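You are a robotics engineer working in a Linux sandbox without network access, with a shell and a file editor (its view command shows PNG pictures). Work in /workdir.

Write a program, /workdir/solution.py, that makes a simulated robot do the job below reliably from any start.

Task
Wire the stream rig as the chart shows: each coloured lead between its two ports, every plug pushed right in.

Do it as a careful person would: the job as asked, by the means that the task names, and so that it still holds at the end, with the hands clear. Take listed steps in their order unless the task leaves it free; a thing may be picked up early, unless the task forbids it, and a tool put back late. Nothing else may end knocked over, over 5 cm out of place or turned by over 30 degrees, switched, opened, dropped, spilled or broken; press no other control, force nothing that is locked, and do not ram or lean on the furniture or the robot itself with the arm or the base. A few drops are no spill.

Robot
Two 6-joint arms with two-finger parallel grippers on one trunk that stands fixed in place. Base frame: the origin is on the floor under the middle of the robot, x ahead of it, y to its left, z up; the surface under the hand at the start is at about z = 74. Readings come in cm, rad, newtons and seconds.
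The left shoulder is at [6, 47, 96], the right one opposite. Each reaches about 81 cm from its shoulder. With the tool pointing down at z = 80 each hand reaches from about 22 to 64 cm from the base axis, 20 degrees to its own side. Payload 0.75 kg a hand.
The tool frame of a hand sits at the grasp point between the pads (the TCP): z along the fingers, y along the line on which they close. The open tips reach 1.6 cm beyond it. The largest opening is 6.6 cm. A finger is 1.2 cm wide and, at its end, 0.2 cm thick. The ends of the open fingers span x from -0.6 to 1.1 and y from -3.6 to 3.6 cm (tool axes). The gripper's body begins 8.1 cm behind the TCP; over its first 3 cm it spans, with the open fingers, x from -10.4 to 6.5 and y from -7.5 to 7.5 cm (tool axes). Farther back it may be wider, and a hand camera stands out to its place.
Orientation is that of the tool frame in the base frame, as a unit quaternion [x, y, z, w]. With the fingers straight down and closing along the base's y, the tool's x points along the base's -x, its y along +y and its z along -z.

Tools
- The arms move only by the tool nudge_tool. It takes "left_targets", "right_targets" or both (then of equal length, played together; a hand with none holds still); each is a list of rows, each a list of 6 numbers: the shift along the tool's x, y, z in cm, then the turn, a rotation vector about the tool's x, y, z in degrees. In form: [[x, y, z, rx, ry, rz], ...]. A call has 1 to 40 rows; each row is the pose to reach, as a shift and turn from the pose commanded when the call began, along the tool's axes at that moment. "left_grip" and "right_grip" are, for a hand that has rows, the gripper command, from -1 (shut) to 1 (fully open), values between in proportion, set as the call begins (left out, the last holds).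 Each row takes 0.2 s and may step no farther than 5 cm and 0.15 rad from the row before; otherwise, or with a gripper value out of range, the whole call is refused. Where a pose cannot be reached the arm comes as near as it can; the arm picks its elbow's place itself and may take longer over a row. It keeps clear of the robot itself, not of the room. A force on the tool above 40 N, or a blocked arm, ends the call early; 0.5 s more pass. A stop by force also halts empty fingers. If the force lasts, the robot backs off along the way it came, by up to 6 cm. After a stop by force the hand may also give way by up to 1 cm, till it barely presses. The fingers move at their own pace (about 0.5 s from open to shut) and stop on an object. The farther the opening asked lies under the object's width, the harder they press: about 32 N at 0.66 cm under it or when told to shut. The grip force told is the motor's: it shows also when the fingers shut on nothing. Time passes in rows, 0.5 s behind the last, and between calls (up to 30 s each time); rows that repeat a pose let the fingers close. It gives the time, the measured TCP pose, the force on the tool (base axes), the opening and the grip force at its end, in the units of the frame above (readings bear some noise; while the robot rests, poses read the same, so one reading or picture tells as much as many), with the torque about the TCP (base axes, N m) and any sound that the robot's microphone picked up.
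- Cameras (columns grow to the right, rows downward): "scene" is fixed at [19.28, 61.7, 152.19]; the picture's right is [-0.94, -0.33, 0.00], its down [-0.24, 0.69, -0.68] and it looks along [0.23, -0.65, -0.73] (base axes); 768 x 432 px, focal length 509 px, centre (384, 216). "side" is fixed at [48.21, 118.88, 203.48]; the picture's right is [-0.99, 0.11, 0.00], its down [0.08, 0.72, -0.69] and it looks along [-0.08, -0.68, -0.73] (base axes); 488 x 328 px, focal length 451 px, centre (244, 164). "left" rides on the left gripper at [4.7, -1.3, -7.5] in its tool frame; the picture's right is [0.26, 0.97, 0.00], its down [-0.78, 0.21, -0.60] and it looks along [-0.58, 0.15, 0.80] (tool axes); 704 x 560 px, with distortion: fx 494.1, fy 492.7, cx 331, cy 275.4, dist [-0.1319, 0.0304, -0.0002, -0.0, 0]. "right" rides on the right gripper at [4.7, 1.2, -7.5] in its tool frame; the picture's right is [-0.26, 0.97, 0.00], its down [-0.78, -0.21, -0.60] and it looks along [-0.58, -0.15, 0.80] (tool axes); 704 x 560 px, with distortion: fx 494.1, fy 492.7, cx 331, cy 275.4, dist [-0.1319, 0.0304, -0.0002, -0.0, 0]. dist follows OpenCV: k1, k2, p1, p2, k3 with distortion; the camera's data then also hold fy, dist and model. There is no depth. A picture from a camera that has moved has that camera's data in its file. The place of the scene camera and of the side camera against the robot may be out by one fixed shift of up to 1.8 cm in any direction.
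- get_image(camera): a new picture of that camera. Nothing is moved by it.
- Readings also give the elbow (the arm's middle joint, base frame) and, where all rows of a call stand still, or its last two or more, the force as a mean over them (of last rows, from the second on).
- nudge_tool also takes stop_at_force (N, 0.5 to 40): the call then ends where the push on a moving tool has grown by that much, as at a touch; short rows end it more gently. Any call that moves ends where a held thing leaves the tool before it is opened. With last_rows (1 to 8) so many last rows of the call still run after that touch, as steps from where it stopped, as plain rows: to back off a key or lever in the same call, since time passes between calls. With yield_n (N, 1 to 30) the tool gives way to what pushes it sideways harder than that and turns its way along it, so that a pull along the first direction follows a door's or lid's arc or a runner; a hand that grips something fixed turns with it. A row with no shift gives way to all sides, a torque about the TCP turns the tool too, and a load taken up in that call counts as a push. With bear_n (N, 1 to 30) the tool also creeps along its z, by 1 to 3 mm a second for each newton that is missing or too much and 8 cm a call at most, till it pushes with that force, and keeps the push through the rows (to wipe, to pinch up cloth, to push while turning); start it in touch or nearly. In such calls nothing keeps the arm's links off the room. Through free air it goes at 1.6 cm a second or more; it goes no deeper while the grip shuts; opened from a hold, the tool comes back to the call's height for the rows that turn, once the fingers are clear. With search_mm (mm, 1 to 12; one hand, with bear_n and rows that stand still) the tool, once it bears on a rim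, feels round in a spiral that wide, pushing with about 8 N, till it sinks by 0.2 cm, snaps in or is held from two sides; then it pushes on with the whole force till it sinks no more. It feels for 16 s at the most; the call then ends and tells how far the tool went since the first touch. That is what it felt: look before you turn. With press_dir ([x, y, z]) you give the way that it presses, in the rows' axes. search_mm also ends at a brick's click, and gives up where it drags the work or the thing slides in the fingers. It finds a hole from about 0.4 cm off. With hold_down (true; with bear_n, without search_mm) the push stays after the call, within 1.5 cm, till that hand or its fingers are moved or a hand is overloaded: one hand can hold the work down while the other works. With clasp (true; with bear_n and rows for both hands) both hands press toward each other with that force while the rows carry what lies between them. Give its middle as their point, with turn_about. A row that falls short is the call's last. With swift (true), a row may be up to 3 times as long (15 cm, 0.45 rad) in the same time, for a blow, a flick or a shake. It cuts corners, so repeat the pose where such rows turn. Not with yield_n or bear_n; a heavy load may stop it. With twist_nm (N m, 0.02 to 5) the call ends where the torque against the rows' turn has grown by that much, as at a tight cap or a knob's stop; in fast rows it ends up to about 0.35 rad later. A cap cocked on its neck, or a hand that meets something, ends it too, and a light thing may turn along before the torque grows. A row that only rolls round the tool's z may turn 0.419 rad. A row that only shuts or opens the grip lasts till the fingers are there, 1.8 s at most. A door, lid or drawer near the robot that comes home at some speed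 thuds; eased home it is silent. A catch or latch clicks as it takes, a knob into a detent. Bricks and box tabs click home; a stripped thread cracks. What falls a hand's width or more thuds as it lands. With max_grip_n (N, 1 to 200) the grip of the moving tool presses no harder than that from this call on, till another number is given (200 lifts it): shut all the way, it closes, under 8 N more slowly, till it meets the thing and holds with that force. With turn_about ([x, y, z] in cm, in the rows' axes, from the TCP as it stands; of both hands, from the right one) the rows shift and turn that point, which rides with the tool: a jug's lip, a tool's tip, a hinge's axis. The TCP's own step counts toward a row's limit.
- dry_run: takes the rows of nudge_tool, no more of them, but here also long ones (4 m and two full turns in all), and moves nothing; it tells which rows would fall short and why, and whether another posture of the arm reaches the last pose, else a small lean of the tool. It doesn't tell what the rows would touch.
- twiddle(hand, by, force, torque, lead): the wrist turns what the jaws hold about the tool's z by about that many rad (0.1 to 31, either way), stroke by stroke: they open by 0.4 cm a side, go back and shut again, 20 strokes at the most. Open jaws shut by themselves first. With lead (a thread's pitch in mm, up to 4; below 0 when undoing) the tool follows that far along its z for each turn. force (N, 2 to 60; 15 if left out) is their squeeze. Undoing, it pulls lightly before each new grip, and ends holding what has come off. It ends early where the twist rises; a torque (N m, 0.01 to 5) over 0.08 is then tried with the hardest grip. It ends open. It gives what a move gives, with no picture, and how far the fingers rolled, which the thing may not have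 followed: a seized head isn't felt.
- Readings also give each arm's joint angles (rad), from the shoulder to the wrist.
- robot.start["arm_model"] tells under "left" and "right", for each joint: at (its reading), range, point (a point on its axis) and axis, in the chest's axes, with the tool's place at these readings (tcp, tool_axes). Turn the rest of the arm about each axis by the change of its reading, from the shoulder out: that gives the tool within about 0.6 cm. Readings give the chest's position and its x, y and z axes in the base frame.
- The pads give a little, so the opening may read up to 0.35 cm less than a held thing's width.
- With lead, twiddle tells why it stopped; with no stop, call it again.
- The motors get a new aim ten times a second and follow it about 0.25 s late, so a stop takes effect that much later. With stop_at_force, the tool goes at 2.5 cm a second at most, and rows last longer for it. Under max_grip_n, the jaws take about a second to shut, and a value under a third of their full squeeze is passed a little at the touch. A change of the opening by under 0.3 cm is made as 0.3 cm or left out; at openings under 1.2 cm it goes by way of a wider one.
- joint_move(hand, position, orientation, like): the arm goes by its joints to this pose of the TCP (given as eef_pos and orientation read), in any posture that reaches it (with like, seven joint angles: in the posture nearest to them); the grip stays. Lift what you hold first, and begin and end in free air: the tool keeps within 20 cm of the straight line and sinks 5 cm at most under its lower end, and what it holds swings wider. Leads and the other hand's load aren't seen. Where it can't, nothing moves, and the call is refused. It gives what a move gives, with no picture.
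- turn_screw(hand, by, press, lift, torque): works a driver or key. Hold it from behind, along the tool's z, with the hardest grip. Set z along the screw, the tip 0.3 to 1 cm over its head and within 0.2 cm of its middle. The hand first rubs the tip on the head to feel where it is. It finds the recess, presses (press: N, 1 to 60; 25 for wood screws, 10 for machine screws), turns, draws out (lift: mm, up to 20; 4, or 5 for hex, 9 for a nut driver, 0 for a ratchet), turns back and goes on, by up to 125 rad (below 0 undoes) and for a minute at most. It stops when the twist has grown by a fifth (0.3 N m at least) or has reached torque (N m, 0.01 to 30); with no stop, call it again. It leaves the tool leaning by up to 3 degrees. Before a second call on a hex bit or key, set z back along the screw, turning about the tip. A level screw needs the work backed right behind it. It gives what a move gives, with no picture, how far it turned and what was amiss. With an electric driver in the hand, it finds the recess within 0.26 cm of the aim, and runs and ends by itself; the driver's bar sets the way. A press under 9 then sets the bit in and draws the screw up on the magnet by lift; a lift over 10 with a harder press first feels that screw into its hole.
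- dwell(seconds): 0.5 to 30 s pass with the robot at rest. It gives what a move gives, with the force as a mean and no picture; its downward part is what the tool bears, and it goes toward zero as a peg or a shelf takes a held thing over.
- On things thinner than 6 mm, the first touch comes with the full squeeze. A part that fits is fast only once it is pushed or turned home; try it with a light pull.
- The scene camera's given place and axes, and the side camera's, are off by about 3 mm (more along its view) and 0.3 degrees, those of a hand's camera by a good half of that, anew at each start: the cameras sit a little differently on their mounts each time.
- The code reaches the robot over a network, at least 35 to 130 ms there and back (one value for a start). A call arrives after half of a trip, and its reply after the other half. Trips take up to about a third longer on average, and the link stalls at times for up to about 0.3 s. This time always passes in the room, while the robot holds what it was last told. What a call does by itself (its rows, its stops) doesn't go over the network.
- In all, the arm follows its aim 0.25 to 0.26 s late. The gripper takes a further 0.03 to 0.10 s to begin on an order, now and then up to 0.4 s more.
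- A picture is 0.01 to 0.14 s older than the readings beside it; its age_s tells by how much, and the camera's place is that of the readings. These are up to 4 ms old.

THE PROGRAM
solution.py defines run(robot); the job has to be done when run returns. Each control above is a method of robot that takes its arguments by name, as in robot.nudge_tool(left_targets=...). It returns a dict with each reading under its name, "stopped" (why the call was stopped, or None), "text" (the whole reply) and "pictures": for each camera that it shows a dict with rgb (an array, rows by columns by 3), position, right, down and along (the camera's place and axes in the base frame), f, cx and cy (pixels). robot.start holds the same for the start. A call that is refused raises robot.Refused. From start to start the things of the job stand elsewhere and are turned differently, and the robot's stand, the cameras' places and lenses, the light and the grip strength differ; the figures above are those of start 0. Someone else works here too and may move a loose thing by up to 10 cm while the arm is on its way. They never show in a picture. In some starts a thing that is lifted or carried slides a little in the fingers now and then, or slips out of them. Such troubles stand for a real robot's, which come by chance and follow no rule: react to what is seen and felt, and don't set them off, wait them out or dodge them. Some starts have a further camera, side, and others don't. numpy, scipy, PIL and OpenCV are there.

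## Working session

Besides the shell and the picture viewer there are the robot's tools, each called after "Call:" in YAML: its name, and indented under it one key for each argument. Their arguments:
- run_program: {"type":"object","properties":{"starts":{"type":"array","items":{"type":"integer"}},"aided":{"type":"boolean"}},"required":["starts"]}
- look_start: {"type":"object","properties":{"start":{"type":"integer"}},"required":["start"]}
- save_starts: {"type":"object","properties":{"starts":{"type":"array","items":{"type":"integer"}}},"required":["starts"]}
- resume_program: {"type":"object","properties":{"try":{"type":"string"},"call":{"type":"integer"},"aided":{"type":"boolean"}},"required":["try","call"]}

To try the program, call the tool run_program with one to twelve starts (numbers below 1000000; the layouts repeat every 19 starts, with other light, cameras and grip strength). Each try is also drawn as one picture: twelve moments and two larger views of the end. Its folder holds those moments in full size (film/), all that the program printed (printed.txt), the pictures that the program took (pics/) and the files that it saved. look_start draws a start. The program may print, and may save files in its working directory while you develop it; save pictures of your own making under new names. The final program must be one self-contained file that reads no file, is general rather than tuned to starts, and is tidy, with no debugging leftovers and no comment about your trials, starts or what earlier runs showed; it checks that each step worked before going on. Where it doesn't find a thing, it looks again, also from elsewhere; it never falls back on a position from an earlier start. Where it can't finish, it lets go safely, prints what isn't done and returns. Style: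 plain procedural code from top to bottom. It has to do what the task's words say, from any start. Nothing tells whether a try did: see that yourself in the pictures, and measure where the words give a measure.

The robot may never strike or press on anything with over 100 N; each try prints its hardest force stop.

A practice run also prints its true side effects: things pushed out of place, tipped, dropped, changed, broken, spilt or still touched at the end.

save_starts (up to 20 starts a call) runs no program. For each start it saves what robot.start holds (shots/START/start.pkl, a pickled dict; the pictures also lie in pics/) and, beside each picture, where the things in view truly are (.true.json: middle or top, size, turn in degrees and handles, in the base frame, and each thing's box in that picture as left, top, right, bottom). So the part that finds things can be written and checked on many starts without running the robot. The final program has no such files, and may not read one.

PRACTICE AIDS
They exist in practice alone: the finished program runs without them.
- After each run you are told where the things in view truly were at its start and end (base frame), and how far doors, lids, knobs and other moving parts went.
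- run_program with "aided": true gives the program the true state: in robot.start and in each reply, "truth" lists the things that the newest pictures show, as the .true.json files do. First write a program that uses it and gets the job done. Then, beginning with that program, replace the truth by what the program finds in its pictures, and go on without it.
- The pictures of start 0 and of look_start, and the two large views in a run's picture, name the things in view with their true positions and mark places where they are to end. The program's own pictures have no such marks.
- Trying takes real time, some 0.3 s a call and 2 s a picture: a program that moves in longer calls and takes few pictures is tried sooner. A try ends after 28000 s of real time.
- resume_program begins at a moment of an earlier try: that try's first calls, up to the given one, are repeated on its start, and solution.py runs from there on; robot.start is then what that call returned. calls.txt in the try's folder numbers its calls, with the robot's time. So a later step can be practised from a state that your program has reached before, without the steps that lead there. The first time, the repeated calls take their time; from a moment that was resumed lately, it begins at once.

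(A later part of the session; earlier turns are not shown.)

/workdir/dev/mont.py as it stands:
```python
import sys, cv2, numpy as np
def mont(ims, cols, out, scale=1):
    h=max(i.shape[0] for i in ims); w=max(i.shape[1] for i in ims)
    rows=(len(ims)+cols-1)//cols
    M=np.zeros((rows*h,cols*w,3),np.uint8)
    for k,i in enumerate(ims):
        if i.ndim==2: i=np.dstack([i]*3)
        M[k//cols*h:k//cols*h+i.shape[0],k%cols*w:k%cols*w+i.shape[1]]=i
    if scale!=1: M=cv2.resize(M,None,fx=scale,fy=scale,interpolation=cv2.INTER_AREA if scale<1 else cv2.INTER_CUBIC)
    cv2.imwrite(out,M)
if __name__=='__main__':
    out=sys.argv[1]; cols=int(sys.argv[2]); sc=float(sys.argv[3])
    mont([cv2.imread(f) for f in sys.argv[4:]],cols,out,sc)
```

Call:
run_program:
  starts: [113,114,115,116,117,118,120,122,123,125,128,130]
  aided: false

```text
start 113: the program ran to its end; ended at 990 s after 702 calls; force stops 0; side effects: none; picture: runs/052_start113/film.png
truly, at the start (base frame, cm): blue lead middle [35.9, 40.1, 74.3]; blue plug middle [46.6, 39.0, 74.7], turned -110.0 degrees; blue plug middle [44.8, 34.1, 74.7], turned -110.0 degrees; red lead middle [38.3, 21.3, 74.3]; red plug middle [47.1, 25.9, 74.5], turned -80.0 degrees; red plug middle [49.0, 21.1, 74.5], turned -78.0 degrees; black lead middle [36.7, 17.1, 74.5]; black plug middle [46.6, 14.5, 74.6], turned -119.0 degrees; black plug middle [44.0, 10.0, 74.6], turned -119.0 degrees; purple lead middle [37.5, 7.0, 74.3]; purple plug middle [47.5, 4.4, 74.5], turned -119.0 degrees; purple plug middle [45.0, -0.2, 74.5], turned -119.0 degrees; yellow lead middle [36.9, -3.2, 74.3]; yellow plug middle [47.1, -5.4, 74.7], turned -117.0 degrees; yellow plug middle [44.8, -10.1,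 74.7], turned -117.0 degrees; orange lead middle [38.9, -19.7, 74.3]
truly, at the end (base frame, cm): blue lead middle [43.6, 26.7, 76.7]; blue plug middle [52.6, 37.2, 78.0], turned -88.0 degrees; blue plug middle [52.6, 16.4, 78.0], turned -90.0 degrees; red lead middle [43.9, 12.1, 76.2]; red plug middle [52.2, 22.4, 78.0], turned -90.0 degrees; red plug middle [52.2, 1.7, 78.0], turned -90.0 degrees; black lead middle [42.5, 29.7, 76.4]; black plug middle [52.2, 32.8, 78.0], turned -90.0 degrees; black plug middle [52.2, 26.8, 78.1], turned -90.0 degrees; purple lead middle [42.3, -5.8, 76.3]; purple plug middle [52.2, -2.8, 77.9], turned -90.0 degrees; purple plug middle [52.2, -8.8, 78.0], turned -90.0 degrees; yellow lead middle [42.7, 9.0, 76.1]; yellow plug middle [52.6, 12.0, 78.0], turned -90.0 degrees; yellow plug middle [52.6, 6.0, 78.0], turned -90.0 degrees; orange lead middle [43.3, -25.0, 76.5]
Every plug was seen to be home in its port.

start 114: the program ran to its end; ended at 1615 s after 1045 calls; force stops 0; side effects: none; picture: runs/052_start114/film.png
truly, at the start (base frame, cm): blue lead middle [37.8, 27.3, 74.3]; blue plug middle [48.5, 27.7, 74.7], turned -102.0 degrees; blue plug middle [47.5, 22.6, 74.7], turned -102.0 degrees; red lead middle [40.6, 9.5, 74.4]; red plug middle [48.3, 16.6, 74.5], turned -61.0 degrees; red plug middle [50.5, 11.9, 74.5], turned -60.0 degrees; black lead middle [33.3, 8.4, 74.6]; black plug middle [40.7, 15.9, 74.6], turned -58.0 degrees; black plug middle [42.4, 11.4, 74.7], turned -51.0 degrees; purple lead middle [34.3, 6.1, 74.5]; purple plug middle [43.9, 2.6, 74.6], turned -126.0 degrees; purple plug middle [41.9, -1.0, 74.6], turned -119.0 degrees; yellow lead middle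 [39.6, -10.2, 74.3]; yellow plug middle [49.6, -7.0, 74.7], turned -87.0 degrees; yellow plug middle [49.9, -12.1, 74.7], turned -87.0 degrees; orange lead middle [36.6, -17.0, 74.3]
truly, at the end (base frame, cm): blue lead middle [43.8, 26.9, 76.1]; blue plug middle [52.6, 37.2, 78.0], turned -90.0 degrees; blue plug middle [52.6, 16.4, 78.0], turned -91.0 degrees; red lead middle [43.8, 12.0, 76.8]; red plug middle [52.1, 22.3, 78.0], turned -87.0 degrees; red plug middle [52.2, 1.6, 78.1], turned -91.0 degrees; black lead middle [42.4, 29.9, 76.9]; black plug middle [52.2, 32.8, 78.1], turned -90.0 degrees; black plug middle [52.2, 26.8, 78.0], turned -90.0 degrees; purple lead middle [42.8, -4.2, 76.3]; purple plug middle [52.2, -2.8, 78.0], turned -90.0 degrees; purple plug middle [52.2, -8.8, 78.0], turned -90.0 degrees; yellow lead middle [42.7, 8.9, 76.1]; yellow plug middle [52.6, 12.0, 78.0], turned -90.0 degrees; yellow plug middle [52.6, 6.0, 78.0], turned -90.0 degrees; orange lead middle [43.3, -25.0, 76.6]
Setback: a finger landed on something beside the black plug.
Setback: the purple plug was not gripped properly.
Setback: the purple plug is not where it was seen.
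Setback: the purple plug is not where it was seen.
Setback: the purple cable was not pinched properly.
Every plug was seen to be home in its port.

start 115: the program ran to its end; ended at 824 s after 568 calls; force stops 0; side effects: none; picture: runs/052_start115/film.png
truly, at the start (base frame, cm): blue lead middle [33.5, 28.0, 74.3]; blue plug middle [44.0, 26.2, 74.7], turned -114.0 degrees; blue plug middle [41.9, 21.4, 74.7], turned -114.0 degrees; red lead middle [34.5, 16.2, 74.3]; red plug middle [44.5, 13.5, 74.5], turned -120.0 degrees; red plug middle [41.9, 8.9, 74.5], turned -120.0 degrees; black lead middle [30.7, 0.0, 74.3]; black plug middle [40.4, 3.3, 74.6], turned -86.0 degrees; black plug middle [40.8, -1.9, 74.6], turned -86.0 degrees; purple lead middle [29.0, -11.3, 74.3]; purple plug middle [38.5, -7.2, 74.5], turned -81.0 degrees; purple plug middle [39.3, -12.3, 74.5], turned -81.0 degrees; yellow lead middle [30.2, -23.5, 74.3]; yellow plug middle [38.7, -17.5, 74.7], turned -67.0 degrees; yellow plug middle [40.1, -21.1, 74.7], turned -63.0 degrees; orange lead middle [28.7, -33.1, 74.7]
truly, at the end (base frame, cm): blue lead middle [38.9, 16.6, 76.0]; blue plug middle [47.6, 27.2, 78.0], turned -90.0 degrees; blue plug middle [47.6, 6.4, 78.0], turned -90.0 degrees; red lead middle [38.7, 2.0, 76.9]; red plug middle [47.2, 12.4, 77.9], turned -90.0 degrees; red plug middle [47.2, -8.4, 78.0], turned -90.0 degrees; black lead middle [37.5, 19.8, 76.6]; black plug middle [47.2, 22.8, 78.0], turned -90.0 degrees; black plug middle [47.2, 16.8, 78.0], turned -90.0 degrees; purple lead middle [37.3, -15.8, 76.2]; purple plug middle [47.2, -12.8, 78.0], turned -90.0 degrees; purple plug middle [47.2, -18.8, 78.0],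 turned -90.0 degrees; yellow lead middle [37.7, -1.0, 76.2]; yellow plug middle [47.6, 2.0, 78.0], turned -90.0 degrees; yellow plug middle [47.6, -4.0, 78.0], turned -90.0 degrees; orange lead middle [38.3, -35.0, 77.2]
Every plug was seen to be home in its port.

start 116: the program ran to its end; ended at 1106 s after 731 calls; force stops 0; side effects: none; picture: runs/052_start116/film.png
truly, at the start (base frame, cm): blue lead middle [34.5, 26.9, 74.3]; blue plug middle [45.0, 28.6, 74.7], turned -95.0 degrees; blue plug middle [44.6, 23.4, 74.7], turned -95.0 degrees; red lead middle [39.9, 16.7, 74.3]; red plug middle [50.3, 16.5, 74.5], turned -106.0 degrees; red plug middle [48.9, 11.5, 74.5], turned -106.0 degrees; black lead middle [39.3, 3.1, 74.3]; black plug middle [49.5, 3.5, 74.6], turned -103.0 degrees; black plug middle [48.4, -1.6, 74.6], turned -103.0 degrees; purple lead middle [33.9, -11.0, 74.3]; purple plug middle [44.1, -8.0, 74.5], turned -84.0 degrees; purple plug middle [43.9, -13.6, 74.8], turned -90.0 degrees; yellow lead middle [40.5, -16.6, 74.4]; yellow plug middle [50.7, -18.8, 74.7], turned -117.0 degrees; yellow plug middle [48.4, -23.5, 74.7], turned -117.0 degrees; orange lead middle [35.6, -32.0, 74.3]
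truly, at the end (base frame, cm): blue lead middle [43.7, 16.9, 76.7]; blue plug middle [52.6, 27.2, 78.0], turned -90.0 degrees; blue plug middle [52.6, 6.4, 78.0], turned -90.0 degrees; red lead middle [43.7, 2.1, 76.9]; red plug middle [52.2, 12.4, 77.9], turned -90.0 degrees; red plug middle [52.2, -8.4, 78.0], turned -90.0 degrees; black lead middle [42.6, 19.8, 76.1]; black plug middle [52.2, 22.8, 78.0], turned -90.0 degrees; black plug middle [52.2, 16.8, 78.0], turned -90.0 degrees; purple lead middle [42.3, -15.8, 76.1]; purple plug middle [52.2, -12.8, 77.9], turned -90.0 degrees; purple plug middle [52.2, -18.8, 77.9], turned -90.0 degrees; yellow lead middle [42.7, -0.7, 76.1]; yellow plug middle [52.6, 2.0, 78.0], turned -90.0 degrees; yellow plug middle [52.6, -4.0, 77.9], turned -90.0 degrees; orange lead middle [43.3, -34.9, 76.5]
Every plug was seen to be home in its port.

start 117: the program ran to its end; ended at 1148 s after 795 calls; force stops 0; side effects: none; picture: runs/052_start117/film.png
truly, at the start (base frame, cm): blue lead middle [34.9, 37.3, 74.3]; blue plug middle [45.3, 34.6, 74.7], turned -118.0 degrees; blue plug middle [42.8, 30.0, 74.7], turned -118.0 degrees; red lead middle [33.3, 17.5, 74.3]; red plug middle [43.5, 19.4, 74.5], turned -94.0 degrees; red plug middle [43.1, 14.2, 74.5], turned -94.0 degrees; black lead middle [26.1, 9.2, 74.4]; black plug middle [36.5, 10.1, 74.6], turned -100.0 degrees; black plug middle [35.1, 4.1, 74.7], turned -105.0 degrees; purple lead middle [36.1, 3.9, 74.3]; purple plug middle [46.5, 4.3, 74.5], turned -102.0 degrees; purple plug middle [45.4, -0.8, 74.5], turned -102.0 degrees; yellow lead middle [33.6, -4.3, 74.3]; yellow plug middle [43.8, -6.4, 74.7], turned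 -116.0 degrees; yellow plug middle [41.6, -11.1, 74.7], turned -116.0 degrees; orange lead middle [28.6, -20.6, 74.3]
truly, at the end (base frame, cm): blue lead middle [38.8, 21.8, 76.8]; blue plug middle [47.6, 32.2, 78.0], turned -90.0 degrees; blue plug middle [47.6, 11.4, 78.0], turned -90.0 degrees; red lead middle [38.7, 7.0, 76.6]; red plug middle [47.2, 17.4, 78.0], turned -90.0 degrees; red plug middle [47.2, -3.4, 78.0], turned -91.0 degrees; black lead middle [37.6, 24.9, 76.2]; black plug middle [47.2, 27.8, 78.0], turned -91.0 degrees; black plug middle [47.2, 21.8, 78.0], turned -90.0 degrees; purple lead middle [37.3, -10.7, 76.1]; purple plug middle [47.2, -7.8, 77.9], turned -90.0 degrees; purple plug middle [47.2, -13.8, 77.9], turned -90.0 degrees; yellow lead middle [37.7, 4.1, 76.1]; yellow plug middle [47.6, 7.0, 78.0], turned -90.0 degrees; yellow plug middle [47.6, 1.0, 78.0], turned -90.0 degrees; orange lead middle [38.3, -30.0, 76.5]
Setback: a finger landed on something beside the black plug.
Setback: the red plug is not where it was seen.
Setback: the red plug is not where it was seen.
Setback: stopped in row 6 (left hand): the held thing left the tool; the commanded pose is now the measured one.
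Setback: the blue plug sits badly in the fingers.
Every plug was seen to be home in its port.

start 118: the program ran to its end; ended at 1114 s after 723 calls; force stops 0; side effects: none; picture: runs/052_start118/film.png
truly, at the start (base frame, cm): blue lead middle [39.7, 26.7, 74.5]; blue plug middle [47.6, 26.3, 74.7], turned -75.0 degrees; blue plug middle [48.9, 21.3, 74.7], turned -76.0 degrees; red lead middle [31.1, 28.1, 74.3]; red plug middle [40.9, 24.6, 74.5], turned -125.0 degrees; red plug middle [37.9, 20.3, 74.5], turned -125.0 degrees; black lead middle [35.6, 8.4, 74.3]; black plug middle [44.3, 13.8, 74.6], turned -73.0 degrees; black plug middle [45.8, 8.8, 74.6], turned -73.0 degrees; purple lead middle [34.4, 0.5, 74.4]; purple plug middle [44.8, 2.0, 74.5], turned -95.0 degrees; purple plug middle [44.1, -3.2, 74.6], turned -96.0 degrees; yellow lead middle [41.4, -2.0, 74.3]; yellow plug middle [51.6, 0.4, 74.7], turned -91.0 degrees; yellow plug middle [51.5, -4.8, 74.7], turned -91.0 degrees; orange lead middle [39.2, -19.0, 74.3]
truly, at the end (base frame, cm): blue lead middle [44.5, 28.0, 77.1]; blue plug middle [52.6, 37.2, 78.1], turned -90.0 degrees; blue plug middle [52.6, 16.4, 78.0], turned -90.0 degrees; red lead middle [43.9, 12.3, 76.3]; red plug middle [52.2, 22.4, 78.0], turned -90.0 degrees; red plug middle [52.1, 1.7, 78.1], turned -93.0 degrees; black lead middle [42.5, 29.7, 76.2]; black plug middle [52.1, 32.8, 78.0], turned -90.0 degrees; black plug middle [52.2, 26.8, 78.0], turned -89.0 degrees; purple lead middle [42.3, -6.0, 76.2]; purple plug middle [52.2, -2.8, 78.0], turned -90.0 degrees; purple plug middle [52.2, -8.8, 78.0], turned -90.0 degrees; yellow lead middle [42.7, 9.2, 76.1]; yellow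 plug middle [52.6, 12.0, 78.0], turned -90.0 degrees; yellow plug middle [52.6, 6.0, 78.0], turned -90.0 degrees; orange lead middle [43.1, -24.1, 77.6]
Setback: the blue cable was not pinched properly.
Every plug was seen to be home in its port.

start 120: the program ran to its end; ended at 5827 s after 3109 calls; force stops 0; side effects: none; picture: runs/052_start120/film.png
truly, at the start (base frame, cm): blue lead middle [26.9, 25.7, 74.3]; blue plug middle [37.2, 28.8, 74.7], turned -88.0 degrees; blue plug middle [37.4, 23.6, 74.7], turned -88.0 degrees; red lead middle [35.7, 31.2, 74.4]; red plug middle [46.0, 31.4, 74.5], turned -104.0 degrees; red plug middle [44.7, 26.3, 74.5], turned -104.0 degrees; black lead middle [36.1, 16.0, 74.3]; black plug middle [46.1, 18.4, 74.6], turned -91.0 degrees; black plug middle [46.0, 13.2, 74.6], turned -91.0 degrees; purple lead middle [34.4, 2.6, 74.3]; purple plug middle [43.5, 7.6, 74.5], turned -75.0 degrees; purple plug middle [44.8, 2.6, 74.5], turned -75.0 degrees; yellow lead middle [27.2, -1.0, 74.4]; yellow plug middle [37.6, -2.1, 74.7], turned -108.0 degrees; yellow plug middle [35.8, -7.0, 74.7], turned -112.0 degrees; orange lead middle [33.9, -10.4, 74.3]
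truly, at the end (base frame, cm): blue lead middle [38.6, 31.9, 76.7]; blue plug middle [47.6, 42.2, 78.0], turned -89.0 degrees; blue plug middle [47.6, 21.4, 78.0], turned -90.0 degrees; red lead middle [17.9, 12.2, 62.5]; red plug middle [18.9, 10.3, 45.1], turned -55.0 degrees; red plug middle [23.9, 16.5, 74.8], turned 137.0 degrees; black lead middle [37.5, 34.7, 76.3]; black plug middle [47.2, 37.8, 78.1], turned -90.0 degrees; black plug middle [47.1, 31.8, 78.0], turned -90.0 degrees; purple lead middle [37.3, -0.9, 76.1]; purple plug middle [47.2, 2.2, 77.9], turned -90.0 degrees; purple plug middle [47.2, -3.8, 77.9], turned -90.0 degrees; yellow lead middle [37.7, 14.0, 76.1]; yellow plug middle [47.6, 17.0, 78.0], turned -90.0 degrees; yellow plug middle [47.6, 11.0, 78.0], turned -90.0 degrees; orange lead middle [38.3, -20.0, 76.5]
ach.
Setback: the red lead is out of reach.
Setback: the red lead is out of reach.
Setback: the red lead is out of reach.
Setback: the red lead is out of reach.
Setback: the red lead is out of reach.
Setback: the red lead is out of reach.
Setback: the red lead is out of reach.
Setback: the red lead is out of reach.
Setback: the red lead is out of reach.
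Setback: the red lead is out of reach.
Setback: the red lead is out of reach.
Setback: the red lead is out of reach.
Setback: the red lead is out of reach.
Setback: the red lead is out of reach.
Setback: the red lead is out of reach.
Setback: the red lead is out of reach.
Setback: the red lead is out of reach.
Setback: the red lead is out of reach.
Setback: the red lead is out of reach.
Setback: the red lead is out of reach.
Setback: the red lead is out of reach.
Setback: the red lead is out of reach.
Setback: the red lead is out of reach.
Setback: the red lead is out of reach.
Setback: the red lead is out of reach.
Setback: the red lead is out of reach.
Setback: the red lead is out of reach.
Setback: the red lead is out of reach.
Setback: the red lead is out of reach.
Setback: the red lead is out of reach.
Setback: the red lead is out of reach.
Setback: the red lead is out of reach.
Setback: the red lead is out of reach.
Setback: the red lead is out of reach.
Setback: the red lead is out of reach.
Setback: the red lead is out of reach.
Setback: the red lead is out of reach.
Setback: the red lead is out of reach.
Setback: the red lead is out of reach.
Setback: the red lead is out of reach.
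Setback: the red lead is out of reach.
Setback: the red lead is out of reach.
Setback: the red lead is out of reach.
Setback: the red lead is out of reach.
Setback: the red lead is out of reach.
Setback: the red lead is out of reach.
Setback: the red lead is out of reach.
Setback: the red lead is out of reach.
Setback: the red lead is out of reach.
Setback: the red lead is out of reach.
Setback: the red lead is out of reach.
Setback: the red lead is out of reach.
Setback: the red lead is out of reach.
Setback: the red lead is out of reach.
Setback: the red lead is out of reach.
Setback: the red lead is out of reach.
Setback: the red lead is out of reach.
Setback: the red lead is out of reach.
Setback: the red lead is out of reach.
Setback: the red lead is out of reach.
Setback: the red lead is out of reach.
Setback: the red lead is out of reach.
Setback: the red lead is out of reach.
Not done: CAPTURE USB, MINI PC USB 1.

start 122: the program ran to its end; ended at 1018 s after 703 calls; force stops 0; side effects: none; picture: runs/052_start122/film.png
truly, at the start (base frame, cm): blue lead middle [35.4, 29.9, 74.3]; blue plug middle [46.1, 29.5, 74.7], turned -106.0 degrees; blue plug middle [44.7, 24.6, 74.7], turned -106.0 degrees; red lead middle [34.2, 11.9, 74.3]; red plug middle [43.3, 16.7, 74.5], turned -75.0 degrees; red plug middle [44.6, 11.6, 74.5], turned -75.0 degrees; black lead middle [26.0, 2.8, 74.4]; black plug middle [34.9, 8.2, 74.6], turned -72.0 degrees; black plug middle [35.9, 3.5, 74.7], turned -70.0 degrees; purple lead middle [36.0, 3.6, 74.3]; purple plug middle [46.0, 6.7, 74.5], turned -87.0 degrees; purple plug middle [46.2, 1.5, 74.5], turned -87.0 degrees; yellow lead middle [33.9, -16.8, 74.3]; yellow plug middle [42.2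, -10.3, 74.7], turned -66.0 degrees; yellow plug middle [44.3, -15.1, 74.7], turned -66.0 degrees; orange lead middle [31.6, -24.3, 74.3]
truly, at the end (base frame, cm): blue lead middle [38.8, 21.9, 76.1]; blue plug middle [47.6, 32.2, 78.0], turned -90.0 degrees; blue plug middle [47.6, 11.4, 78.0], turned -90.0 degrees; red lead middle [40.8, 6.7, 77.3]; red plug middle [47.2, -3.4, 78.0], turned -90.0 degrees; red plug middle [47.2, 17.4, 78.0], turned -90.0 degrees; black lead middle [37.5, 24.4, 76.6]; black plug middle [47.2, 27.8, 77.9], turned -90.0 degrees; black plug middle [47.1, 21.8, 78.1], turned -90.0 degrees; purple lead middle [37.3, -10.8, 76.3]; purple plug middle [47.2, -7.8, 78.0], turned -90.0 degrees; purple plug middle [47.2, -13.8, 78.0], turned -90.0 degrees; yellow lead middle [37.6, 4.1, 76.7]; yellow plug middle [47.6, 7.0, 78.0], turned -90.0 degrees; yellow plug middle [47.6, 1.0, 78.0], turned -90.0 degrees; orange lead middle [38.3, -29.9, 76.5]
Setback: the black plug sits badly in the fingers.
Every plug was seen to be home in its port.

start 123: the program ran to its end; ended at 835 s after 590 calls; force stops 0; side effects: none; picture: runs/052_start123/film.png
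truly, at the start (base frame, cm): blue lead middle [33.6, 20.3, 74.3]; blue plug middle [41.9, 27.0, 74.7], turned -65.0 degrees; blue plug middle [44.1, 22.3, 74.7], turned -65.0 degrees; red lead middle [32.9, 10.0, 74.3]; red plug middle [41.2, 16.2, 74.5], turned -68.0 degrees; red plug middle [43.1, 11.3, 74.5], turned -68.0 degrees; black lead middle [35.6, -2.1, 74.3]; black plug middle [43.8, 4.0, 74.6], turned -67.0 degrees; black plug middle [45.7, -0.8, 74.6], turned -71.0 degrees; purple lead middle [31.5, -7.6, 74.4]; purple plug middle [41.4, -7.5, 74.6], turned -103.0 degrees; purple plug middle [41.6, -10.3, 74.5], turned -95.0 degrees; yellow lead middle [35.1, -15.0, 74.3]; yellow plug middle [45.5, -16.8, 74.7], turned -113.0 degrees; yellow plug middle [43.1, -21.4, 74.7], turned -114.0 degrees; orange lead middle [27.6, -34.9, 74.3]
truly, at the end (base frame, cm): blue lead middle [38.9, 17.1, 76.0]; blue plug middle [47.6, 27.2, 78.0], turned -90.0 degrees; blue plug middle [47.6, 6.4, 78.0], turned -91.0 degrees; red lead middle [38.8, 2.0, 76.4]; red plug middle [47.2, 12.4, 78.0], turned -90.0 degrees; red plug middle [47.2, -8.4, 78.0], turned -90.0 degrees; black lead middle [37.4, 19.7, 77.3]; black plug middle [47.2, 22.8, 78.0], turned -90.0 degrees; black plug middle [47.2, 16.8, 78.0], turned -90.0 degrees; purple lead middle [37.3, -15.8, 76.2]; purple plug middle [47.2, -12.8, 78.0], turned -90.0 degrees; purple plug middle [47.2, -18.8, 78.0], turned -90.0 degrees; yellow lead middle [37.6, -1.0, 76.4]; yellow plug middle [47.6, 2.0, 78.0], turned -90.0 degrees; yellow plug middle [47.6, -4.0, 78.0], turned -90.0 degrees; orange lead middle [38.3, -34.8, 76.2]
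Every plug was seen to be home in its port.

start 125: the program ran to its end; ended at 1128 s after 762 calls; force stops 0; side effects: none; picture: runs/052_start125/film.png
truly, at the start (base frame, cm): blue lead middle [35.9, 25.9, 74.3]; blue plug middle [43.9, 33.2, 74.7], turned -62.0 degrees; blue plug middle [46.1, 28.5, 74.7], turned -61.0 degrees; red lead middle [32.3, 18.9, 74.4]; red plug middle [42.0, 22.7, 74.6], turned -83.0 degrees; red plug middle [42.7, 17.4, 74.5], turned -85.0 degrees; black lead middle [37.6, 6.5, 74.3]; black plug middle [46.5, 11.3, 74.6], turned -76.0 degrees; black plug middle [47.8, 6.3, 74.6], turned -76.0 degrees; purple lead middle [39.7, -0.7, 74.3]; purple plug middle [50.0, 0.8, 74.5], turned -97.0 degrees; purple plug middle [49.4, -4.4, 74.5], turned -97.0 degrees; yellow lead middle [39.9, -13.7, 74.3]; yellow plug middle [49.5, -9.5, 74.7], turned -80.0 degrees; yellow plug middle [50.4, -14.6, 74.7], turned -80.0 degrees; orange lead middle [28.4, -17.0, 74.3]
truly, at the end (base frame, cm): blue lead middle [43.7, 21.9, 76.3]; blue plug middle [52.6, 32.1, 78.0], turned -88.0 degrees; blue plug middle [52.5, 11.5, 78.0], turned -91.0 degrees; red lead middle [43.8, 7.1, 76.5]; red plug middle [52.2, 17.4, 78.0], turned -90.0 degrees; red plug middle [52.2, -3.4, 78.0], turned -90.0 degrees; black lead middle [42.9, 23.4, 76.2]; black plug middle [52.2, 27.8, 78.0], turned -90.0 degrees; black plug middle [52.2, 21.8, 78.0], turned -90.0 degrees; purple lead middle [42.3, -10.8, 76.1]; purple plug middle [52.2, -7.8, 77.9], turned -90.0 degrees; purple plug middle [52.2, -13.8, 78.0], turned -90.0 degrees; yellow lead middle [42.6, 4.0, 76.5]; yellow plug middle [52.6, 7.0, 78.0], turned -90.0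 degrees; yellow plug middle [52.6, 1.0, 78.0], turned -90.0 degrees; orange lead middle [43.3, -29.8, 76.4]
Every plug was seen to be home in its port.

start 128: the program ran to its end; ended at 2009 s after 1286 calls; force stops 1, the hardest at 40 N; side effects: none; picture: runs/052_start128/film.png
truly, at the start (base frame, cm): blue lead middle [31.2, 36.1, 74.3]; blue plug middle [41.8, 36.7, 74.7], turned -101.0 degrees; blue plug middle [40.9, 31.6, 74.7], turned -101.0 degrees; red lead middle [40.9, 18.4, 74.3]; red plug middle [49.7, 23.8, 74.5], turned -72.0 degrees; red plug middle [51.3, 18.9, 74.5], turned -72.0 degrees; black lead middle [34.3, 9.8, 74.3]; black plug middle [43.1, 15.1, 74.6], turned -74.0 degrees; black plug middle [44.5, 10.1, 74.6], turned -74.0 degrees; purple lead middle [35.1, 1.3, 74.3]; purple plug middle [45.0, 4.4, 74.5], turned -87.0 degrees; purple plug middle [45.3, -0.8, 74.5], turned -87.0 degrees; yellow lead middle [36.2, -6.6, 74.3]; yellow plug middle [46.5, -4.5, 74.7], turned -93.0 degrees; yellow plug middle [46.2, -9.7, 74.7], turned -93.0 degrees; orange lead middle [39.2, -22.1, 74.3]
truly, at the end (base frame, cm): blue lead middle [43.7, 26.8, 76.6]; blue plug middle [52.6, 37.2, 78.0], turned -90.0 degrees; blue plug middle [52.6, 16.4, 78.0], turned -90.0 degrees; red lead middle [43.7, 12.1, 76.6]; red plug middle [52.2, 22.4, 77.9], turned -89.0 degrees; red plug middle [52.2, 1.6, 78.0], turned -91.0 degrees; black lead middle [42.4, 29.8, 76.8]; black plug middle [52.2, 32.8, 78.0], turned -90.0 degrees; black plug middle [52.2, 26.8, 78.1], turned -90.0 degrees; purple lead middle [42.3, -5.8, 76.2]; purple plug middle [52.2, -2.8, 77.9], turned -90.0 degrees; purple plug middle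 [52.2, -8.8, 78.0], turned -90.0 degrees; yellow lead middle [42.7, 9.0, 76.1]; yellow plug middle [52.6, 12.0, 78.0], turned -90.0 degrees; yellow plug middle [52.6, 6.0, 78.0], turned -90.0 degrees; orange lead middle [43.3, -24.2, 76.9]
Setback: stopped in row 3 (right hand): the held thing left the tool; the commanded pose is now the measured one.
Setback: the orange cable was not pinched properly.
Setback: stopped in row 2 (right hand): the arm was blocked; the commanded pose is now the measured one.
Setback: stopped in row 9 (right hand): the force on the tool passed its limit at 40 N (the readings are from after the stop); the commanded pose is now the measured one.
Setback: the orange plug did not go into INTERFACE PHONES.
Setback: the orange cable was not pinched properly.
Setback: the orange cable was not pinched properly.
Setback: the orange cable was not pinched properly.
Setback: the orange cable was not pinched properly.
Setback: stopped in row 9 (right hand): the arm was blocked; the commanded pose is now the measured one.
Setback: the orange cable was not pinched properly.
Setback: the orange cable was not pinched properly.
Setback: the orange cable was not pinched properly.
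Setback: the orange cable was not pinched properly.
Setback: the orange cable was not pinched properly.
Setback: the orange cable was not pinched properly.
Setback: the orange cable was not pinched properly.
Setback: the orange cable was not pinched properly.
Setback: the orange cable was not pinched properly.
Setback: the orange cable was not pinched properly.
Setback: the orange cable was not pinched properly.
Setback: the orange cable was not pinched properly.
Setback: the orange cable was not pinched properly.
Setback: the orange cable was not pinched properly.
Setback: the orange cable was not pinched properly.
Setback: the orange cable was not pinched properly.
Setback: the orange cable was not pinched properly.
Setback: the orange cable was not pinched properly.
Setback: the orange cable was not pinched properly.
Setback: the orange cable was not pinched properly.
Setback: a finger landed on something beside the orange plug.
Setback: the orange plug sits badly in the fingers.
Every plug was seen to be home in its port.

start 130: the program ran to its end; ended at 1007 s after 694 calls; force stops 0; side effects: none; picture: runs/052_start130/film.png
truly, at the start (base frame, cm): blue lead middle [39.7, 34.0, 74.3]; blue plug middle [50.4, 33.6, 74.7], turned -106.0 degrees; blue plug middle [48.9, 28.6, 74.7], turned -106.0 degrees; red lead middle [32.8, 17.7, 74.3]; red plug middle [41.6, 23.0, 74.5], turned -72.0 degrees; red plug middle [43.2, 18.2, 74.5], turned -77.0 degrees; black lead middle [41.4, 12.9, 74.3]; black plug middle [51.4, 14.6, 74.6], turned -95.0 degrees; black plug middle [51.0, 9.5, 74.6], turned -95.0 degrees; purple lead middle [35.0, 0.3, 74.3]; purple plug middle [45.1, 3.0, 74.5], turned -89.0 degrees; purple plug middle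 [45.2, -2.2, 74.5], turned -89.0 degrees; yellow lead middle [38.7, -9.2, 74.3]; yellow plug middle [49.0, -7.5, 74.7], turned -95.0 degrees; yellow plug middle [48.6, -12.7, 74.7], turned -95.0 degrees; orange lead middle [38.7, -16.1, 74.3]
truly, at the end (base frame, cm): blue lead middle [43.8, 26.7, 76.5]; blue plug middle [52.6, 37.2, 78.0], turned -90.0 degrees; blue plug middle [52.6, 16.4, 78.0], turned -90.0 degrees; red lead middle [43.9, 12.1, 76.2]; red plug middle [52.2, 22.4, 78.0], turned -89.0 degrees; red plug middle [52.2, 1.6, 78.0], turned -91.0 degrees; black lead middle [42.4, 29.8, 76.8]; black plug middle [52.2, 32.8, 78.1], turned -90.0 degrees; black plug middle [52.1, 26.8, 78.0], turned -90.0 degrees; purple lead middle [42.3, -5.8, 76.2]; purple plug middle [52.2, -2.8, 78.0], turned -90.0 degrees; purple plug middle [52.2, -8.8, 78.0], turned -90.0 degrees; yellow lead middle [42.7, 8.9, 76.2]; yellow plug middle [52.6, 12.0, 78.0], turned -90.0 degrees; yellow plug middle [52.6, 6.0, 78.0], turned -90.0 degrees; orange lead middle [43.2, -25.0, 76.7]
Setback: stopped in row 6 (left hand): the held thing left the tool; the commanded pose is now the measured one.
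Every plug was seen to be home in its port.
```

```bash
cd /workdir && cp solution.py old/sol_052.py && cp -r src old/src_052 && cat runs/052_start120/printed.txt | uniq -c && ls runs/052_start120 runs/052_start120/film && ls runs/052_start120/pics | wc -l && cat dev/fs.py dev/fp.py
```

```text
      1 Setback: the purple plug can't be made out in the fingers.
      1 Setback: the red plug is out of reach.
      2 Setback: the red lead is out of reach.
      1 Setback: the red cable was not pinched properly.
      1 Setback: the red plug is not where it was seen.
    115 Setback: the red lead is out of reach.
      1 Not done: CAPTURE USB, MINI PC USB 1.
runs/052_start120:
calls.txt
film
film.png
pics
printed.txt
solution.py

runs/052_start120/film:
00_0s.png
01_110s.png
02_240s.png
03_571s.png
04_971s.png
05_1478s.png
06_2023s.png
07_2766s.png
08_3406s.png
09_4191s.png
10_4896s.png
11_5827s.png
2556
"""Survey montage for runs of the final build: fs.py TAG first last [cols scale]"""
import sys,glob,json,re; sys.path.insert(0,'/workdir/dev')
import numpy as np, cv2
from mont import mont
def pics(tag):
    d=sorted(glob.glob('/workdir/runs/*'+tag))[-1]; t={int(l.split()[0]):float(l.split()[1]) for l in open(d+'/calls.txt') if l[0].isdigit()}
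    out=[]
    for f in glob.glob(d+'/pics/*.json'):
        m=re.search(r'(\d+)_(left|right)\.json',f)
        if m and int(m[1]): out.append((int(m[1]),m[2],f[:-5]+'.png',json.load(open(f)),t.get(int(m[1]),0)))
    out=sorted(out,key=lambda e:e[0]); G=[l.split() for l in open(d+'/calls.txt') if 'get_image' in l]
    return [(e[0],e[1],e[2],e[3]|{'call':int(g[0])},float(g[1])) for e,g in zip(out,G)]
def surveys(P): return [(a,b) for a,b in zip(P,P[1:]) if a[1]=='left' and b[1]=='right' and b[0]==a[0]+1 and a[3]['position'][2]>118 and a[0]>5]
def top(a,b):
    L=cv2.rotate(cv2.imread(a[2]),cv2.ROTATE_90_CLOCKWISE); R=cv2.rotate(cv2.imread(b[2]),cv2.ROTATE_90_COUNTERCLOCKWISE)
    return L,R
if __name__=='__main__':
    P=pics(sys.argv[1]); S=surveys(P); ims=[]
    for k in [int(a) for a in sys.argv[4:]]:
        a,b=S[k]; L,R=top(a,b); im=np.hstack([L[150:560,20:],R[190:600,:540]]); im=np.uint8(255*(im/255)**.75)
        cv2.putText(im,f"#{k} c{a[0]} {int(a[4])}s",(5,400),0,1,(0,255,255),2); ims.append(im)
    mont(ims,int(sys.argv[2]),'/workdir/view/a.png',float(sys.argv[3]))
"""Pictures of a final-build run: fp.py TAG cols scale c0 c1"""
from fs import *
P=pics(sys.argv[1]); ims=[]; c=[int(a) for a in sys.argv[4:]]
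for n,h,f,j,t in P:
    if (c[0]<=n<=c[1] if len(c)==2 else n in c):
        im=np.uint8(255*(cv2.imread(f)/255)**.65); cv2.putText(im,f"{n} {h} {int(t)}s",(5,25),0,.9,(0,255,255),2); ims.append(im); print(n,h,t,np.round(j['position'],1))
mont(ims,int(sys.argv[2]),'/workdir/view/a.png',float(sys.argv[3]))
```

View /workdir/runs/052_start120/film.png

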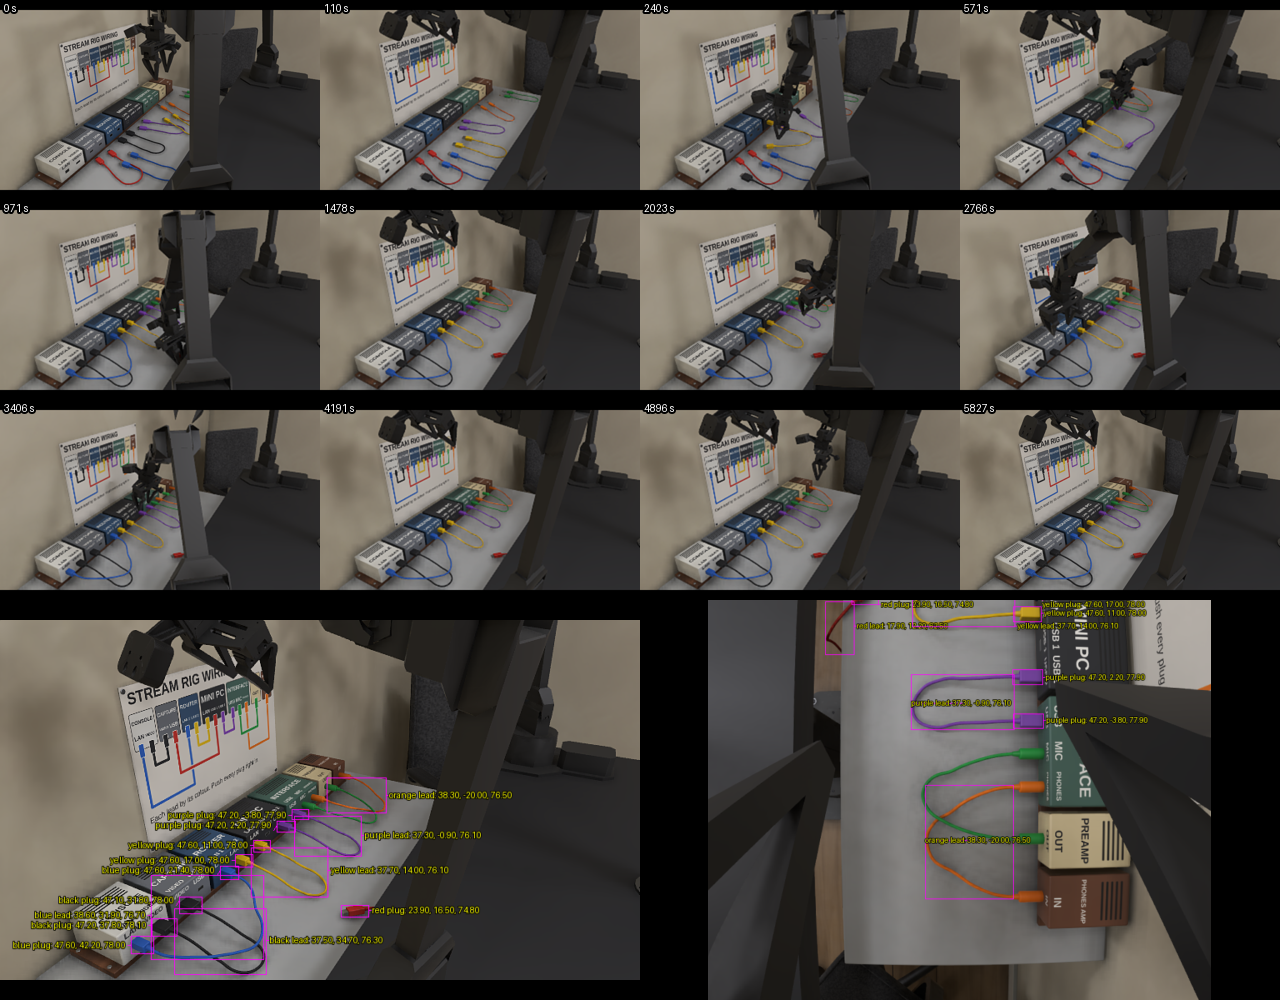

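```bash
cd /workdir/dev && python3 - <<'PY'
import glob, cv2, numpy as np
from mont import mont
ims=[]
for d in sorted(glob.glob('/workdir/runs/052_start*')):
    im=cv2.imread(d+'/film.png')[600:1000,708:1212].copy()
    cv2.putText(im,d.split('start')[1],(5,390),0,1,(0,255,255),2); ims.append(im)
mont(ims,4,'/workdir/view/b.png',1.0)
PY
timeout 200 python3 fs.py 052_start120 4 0.45 0 1 2 3 4 5 6 7 8 9 10 11 12 13 14 15 16 17 18 19 20 21 22 23
```

```text
(no output)
```

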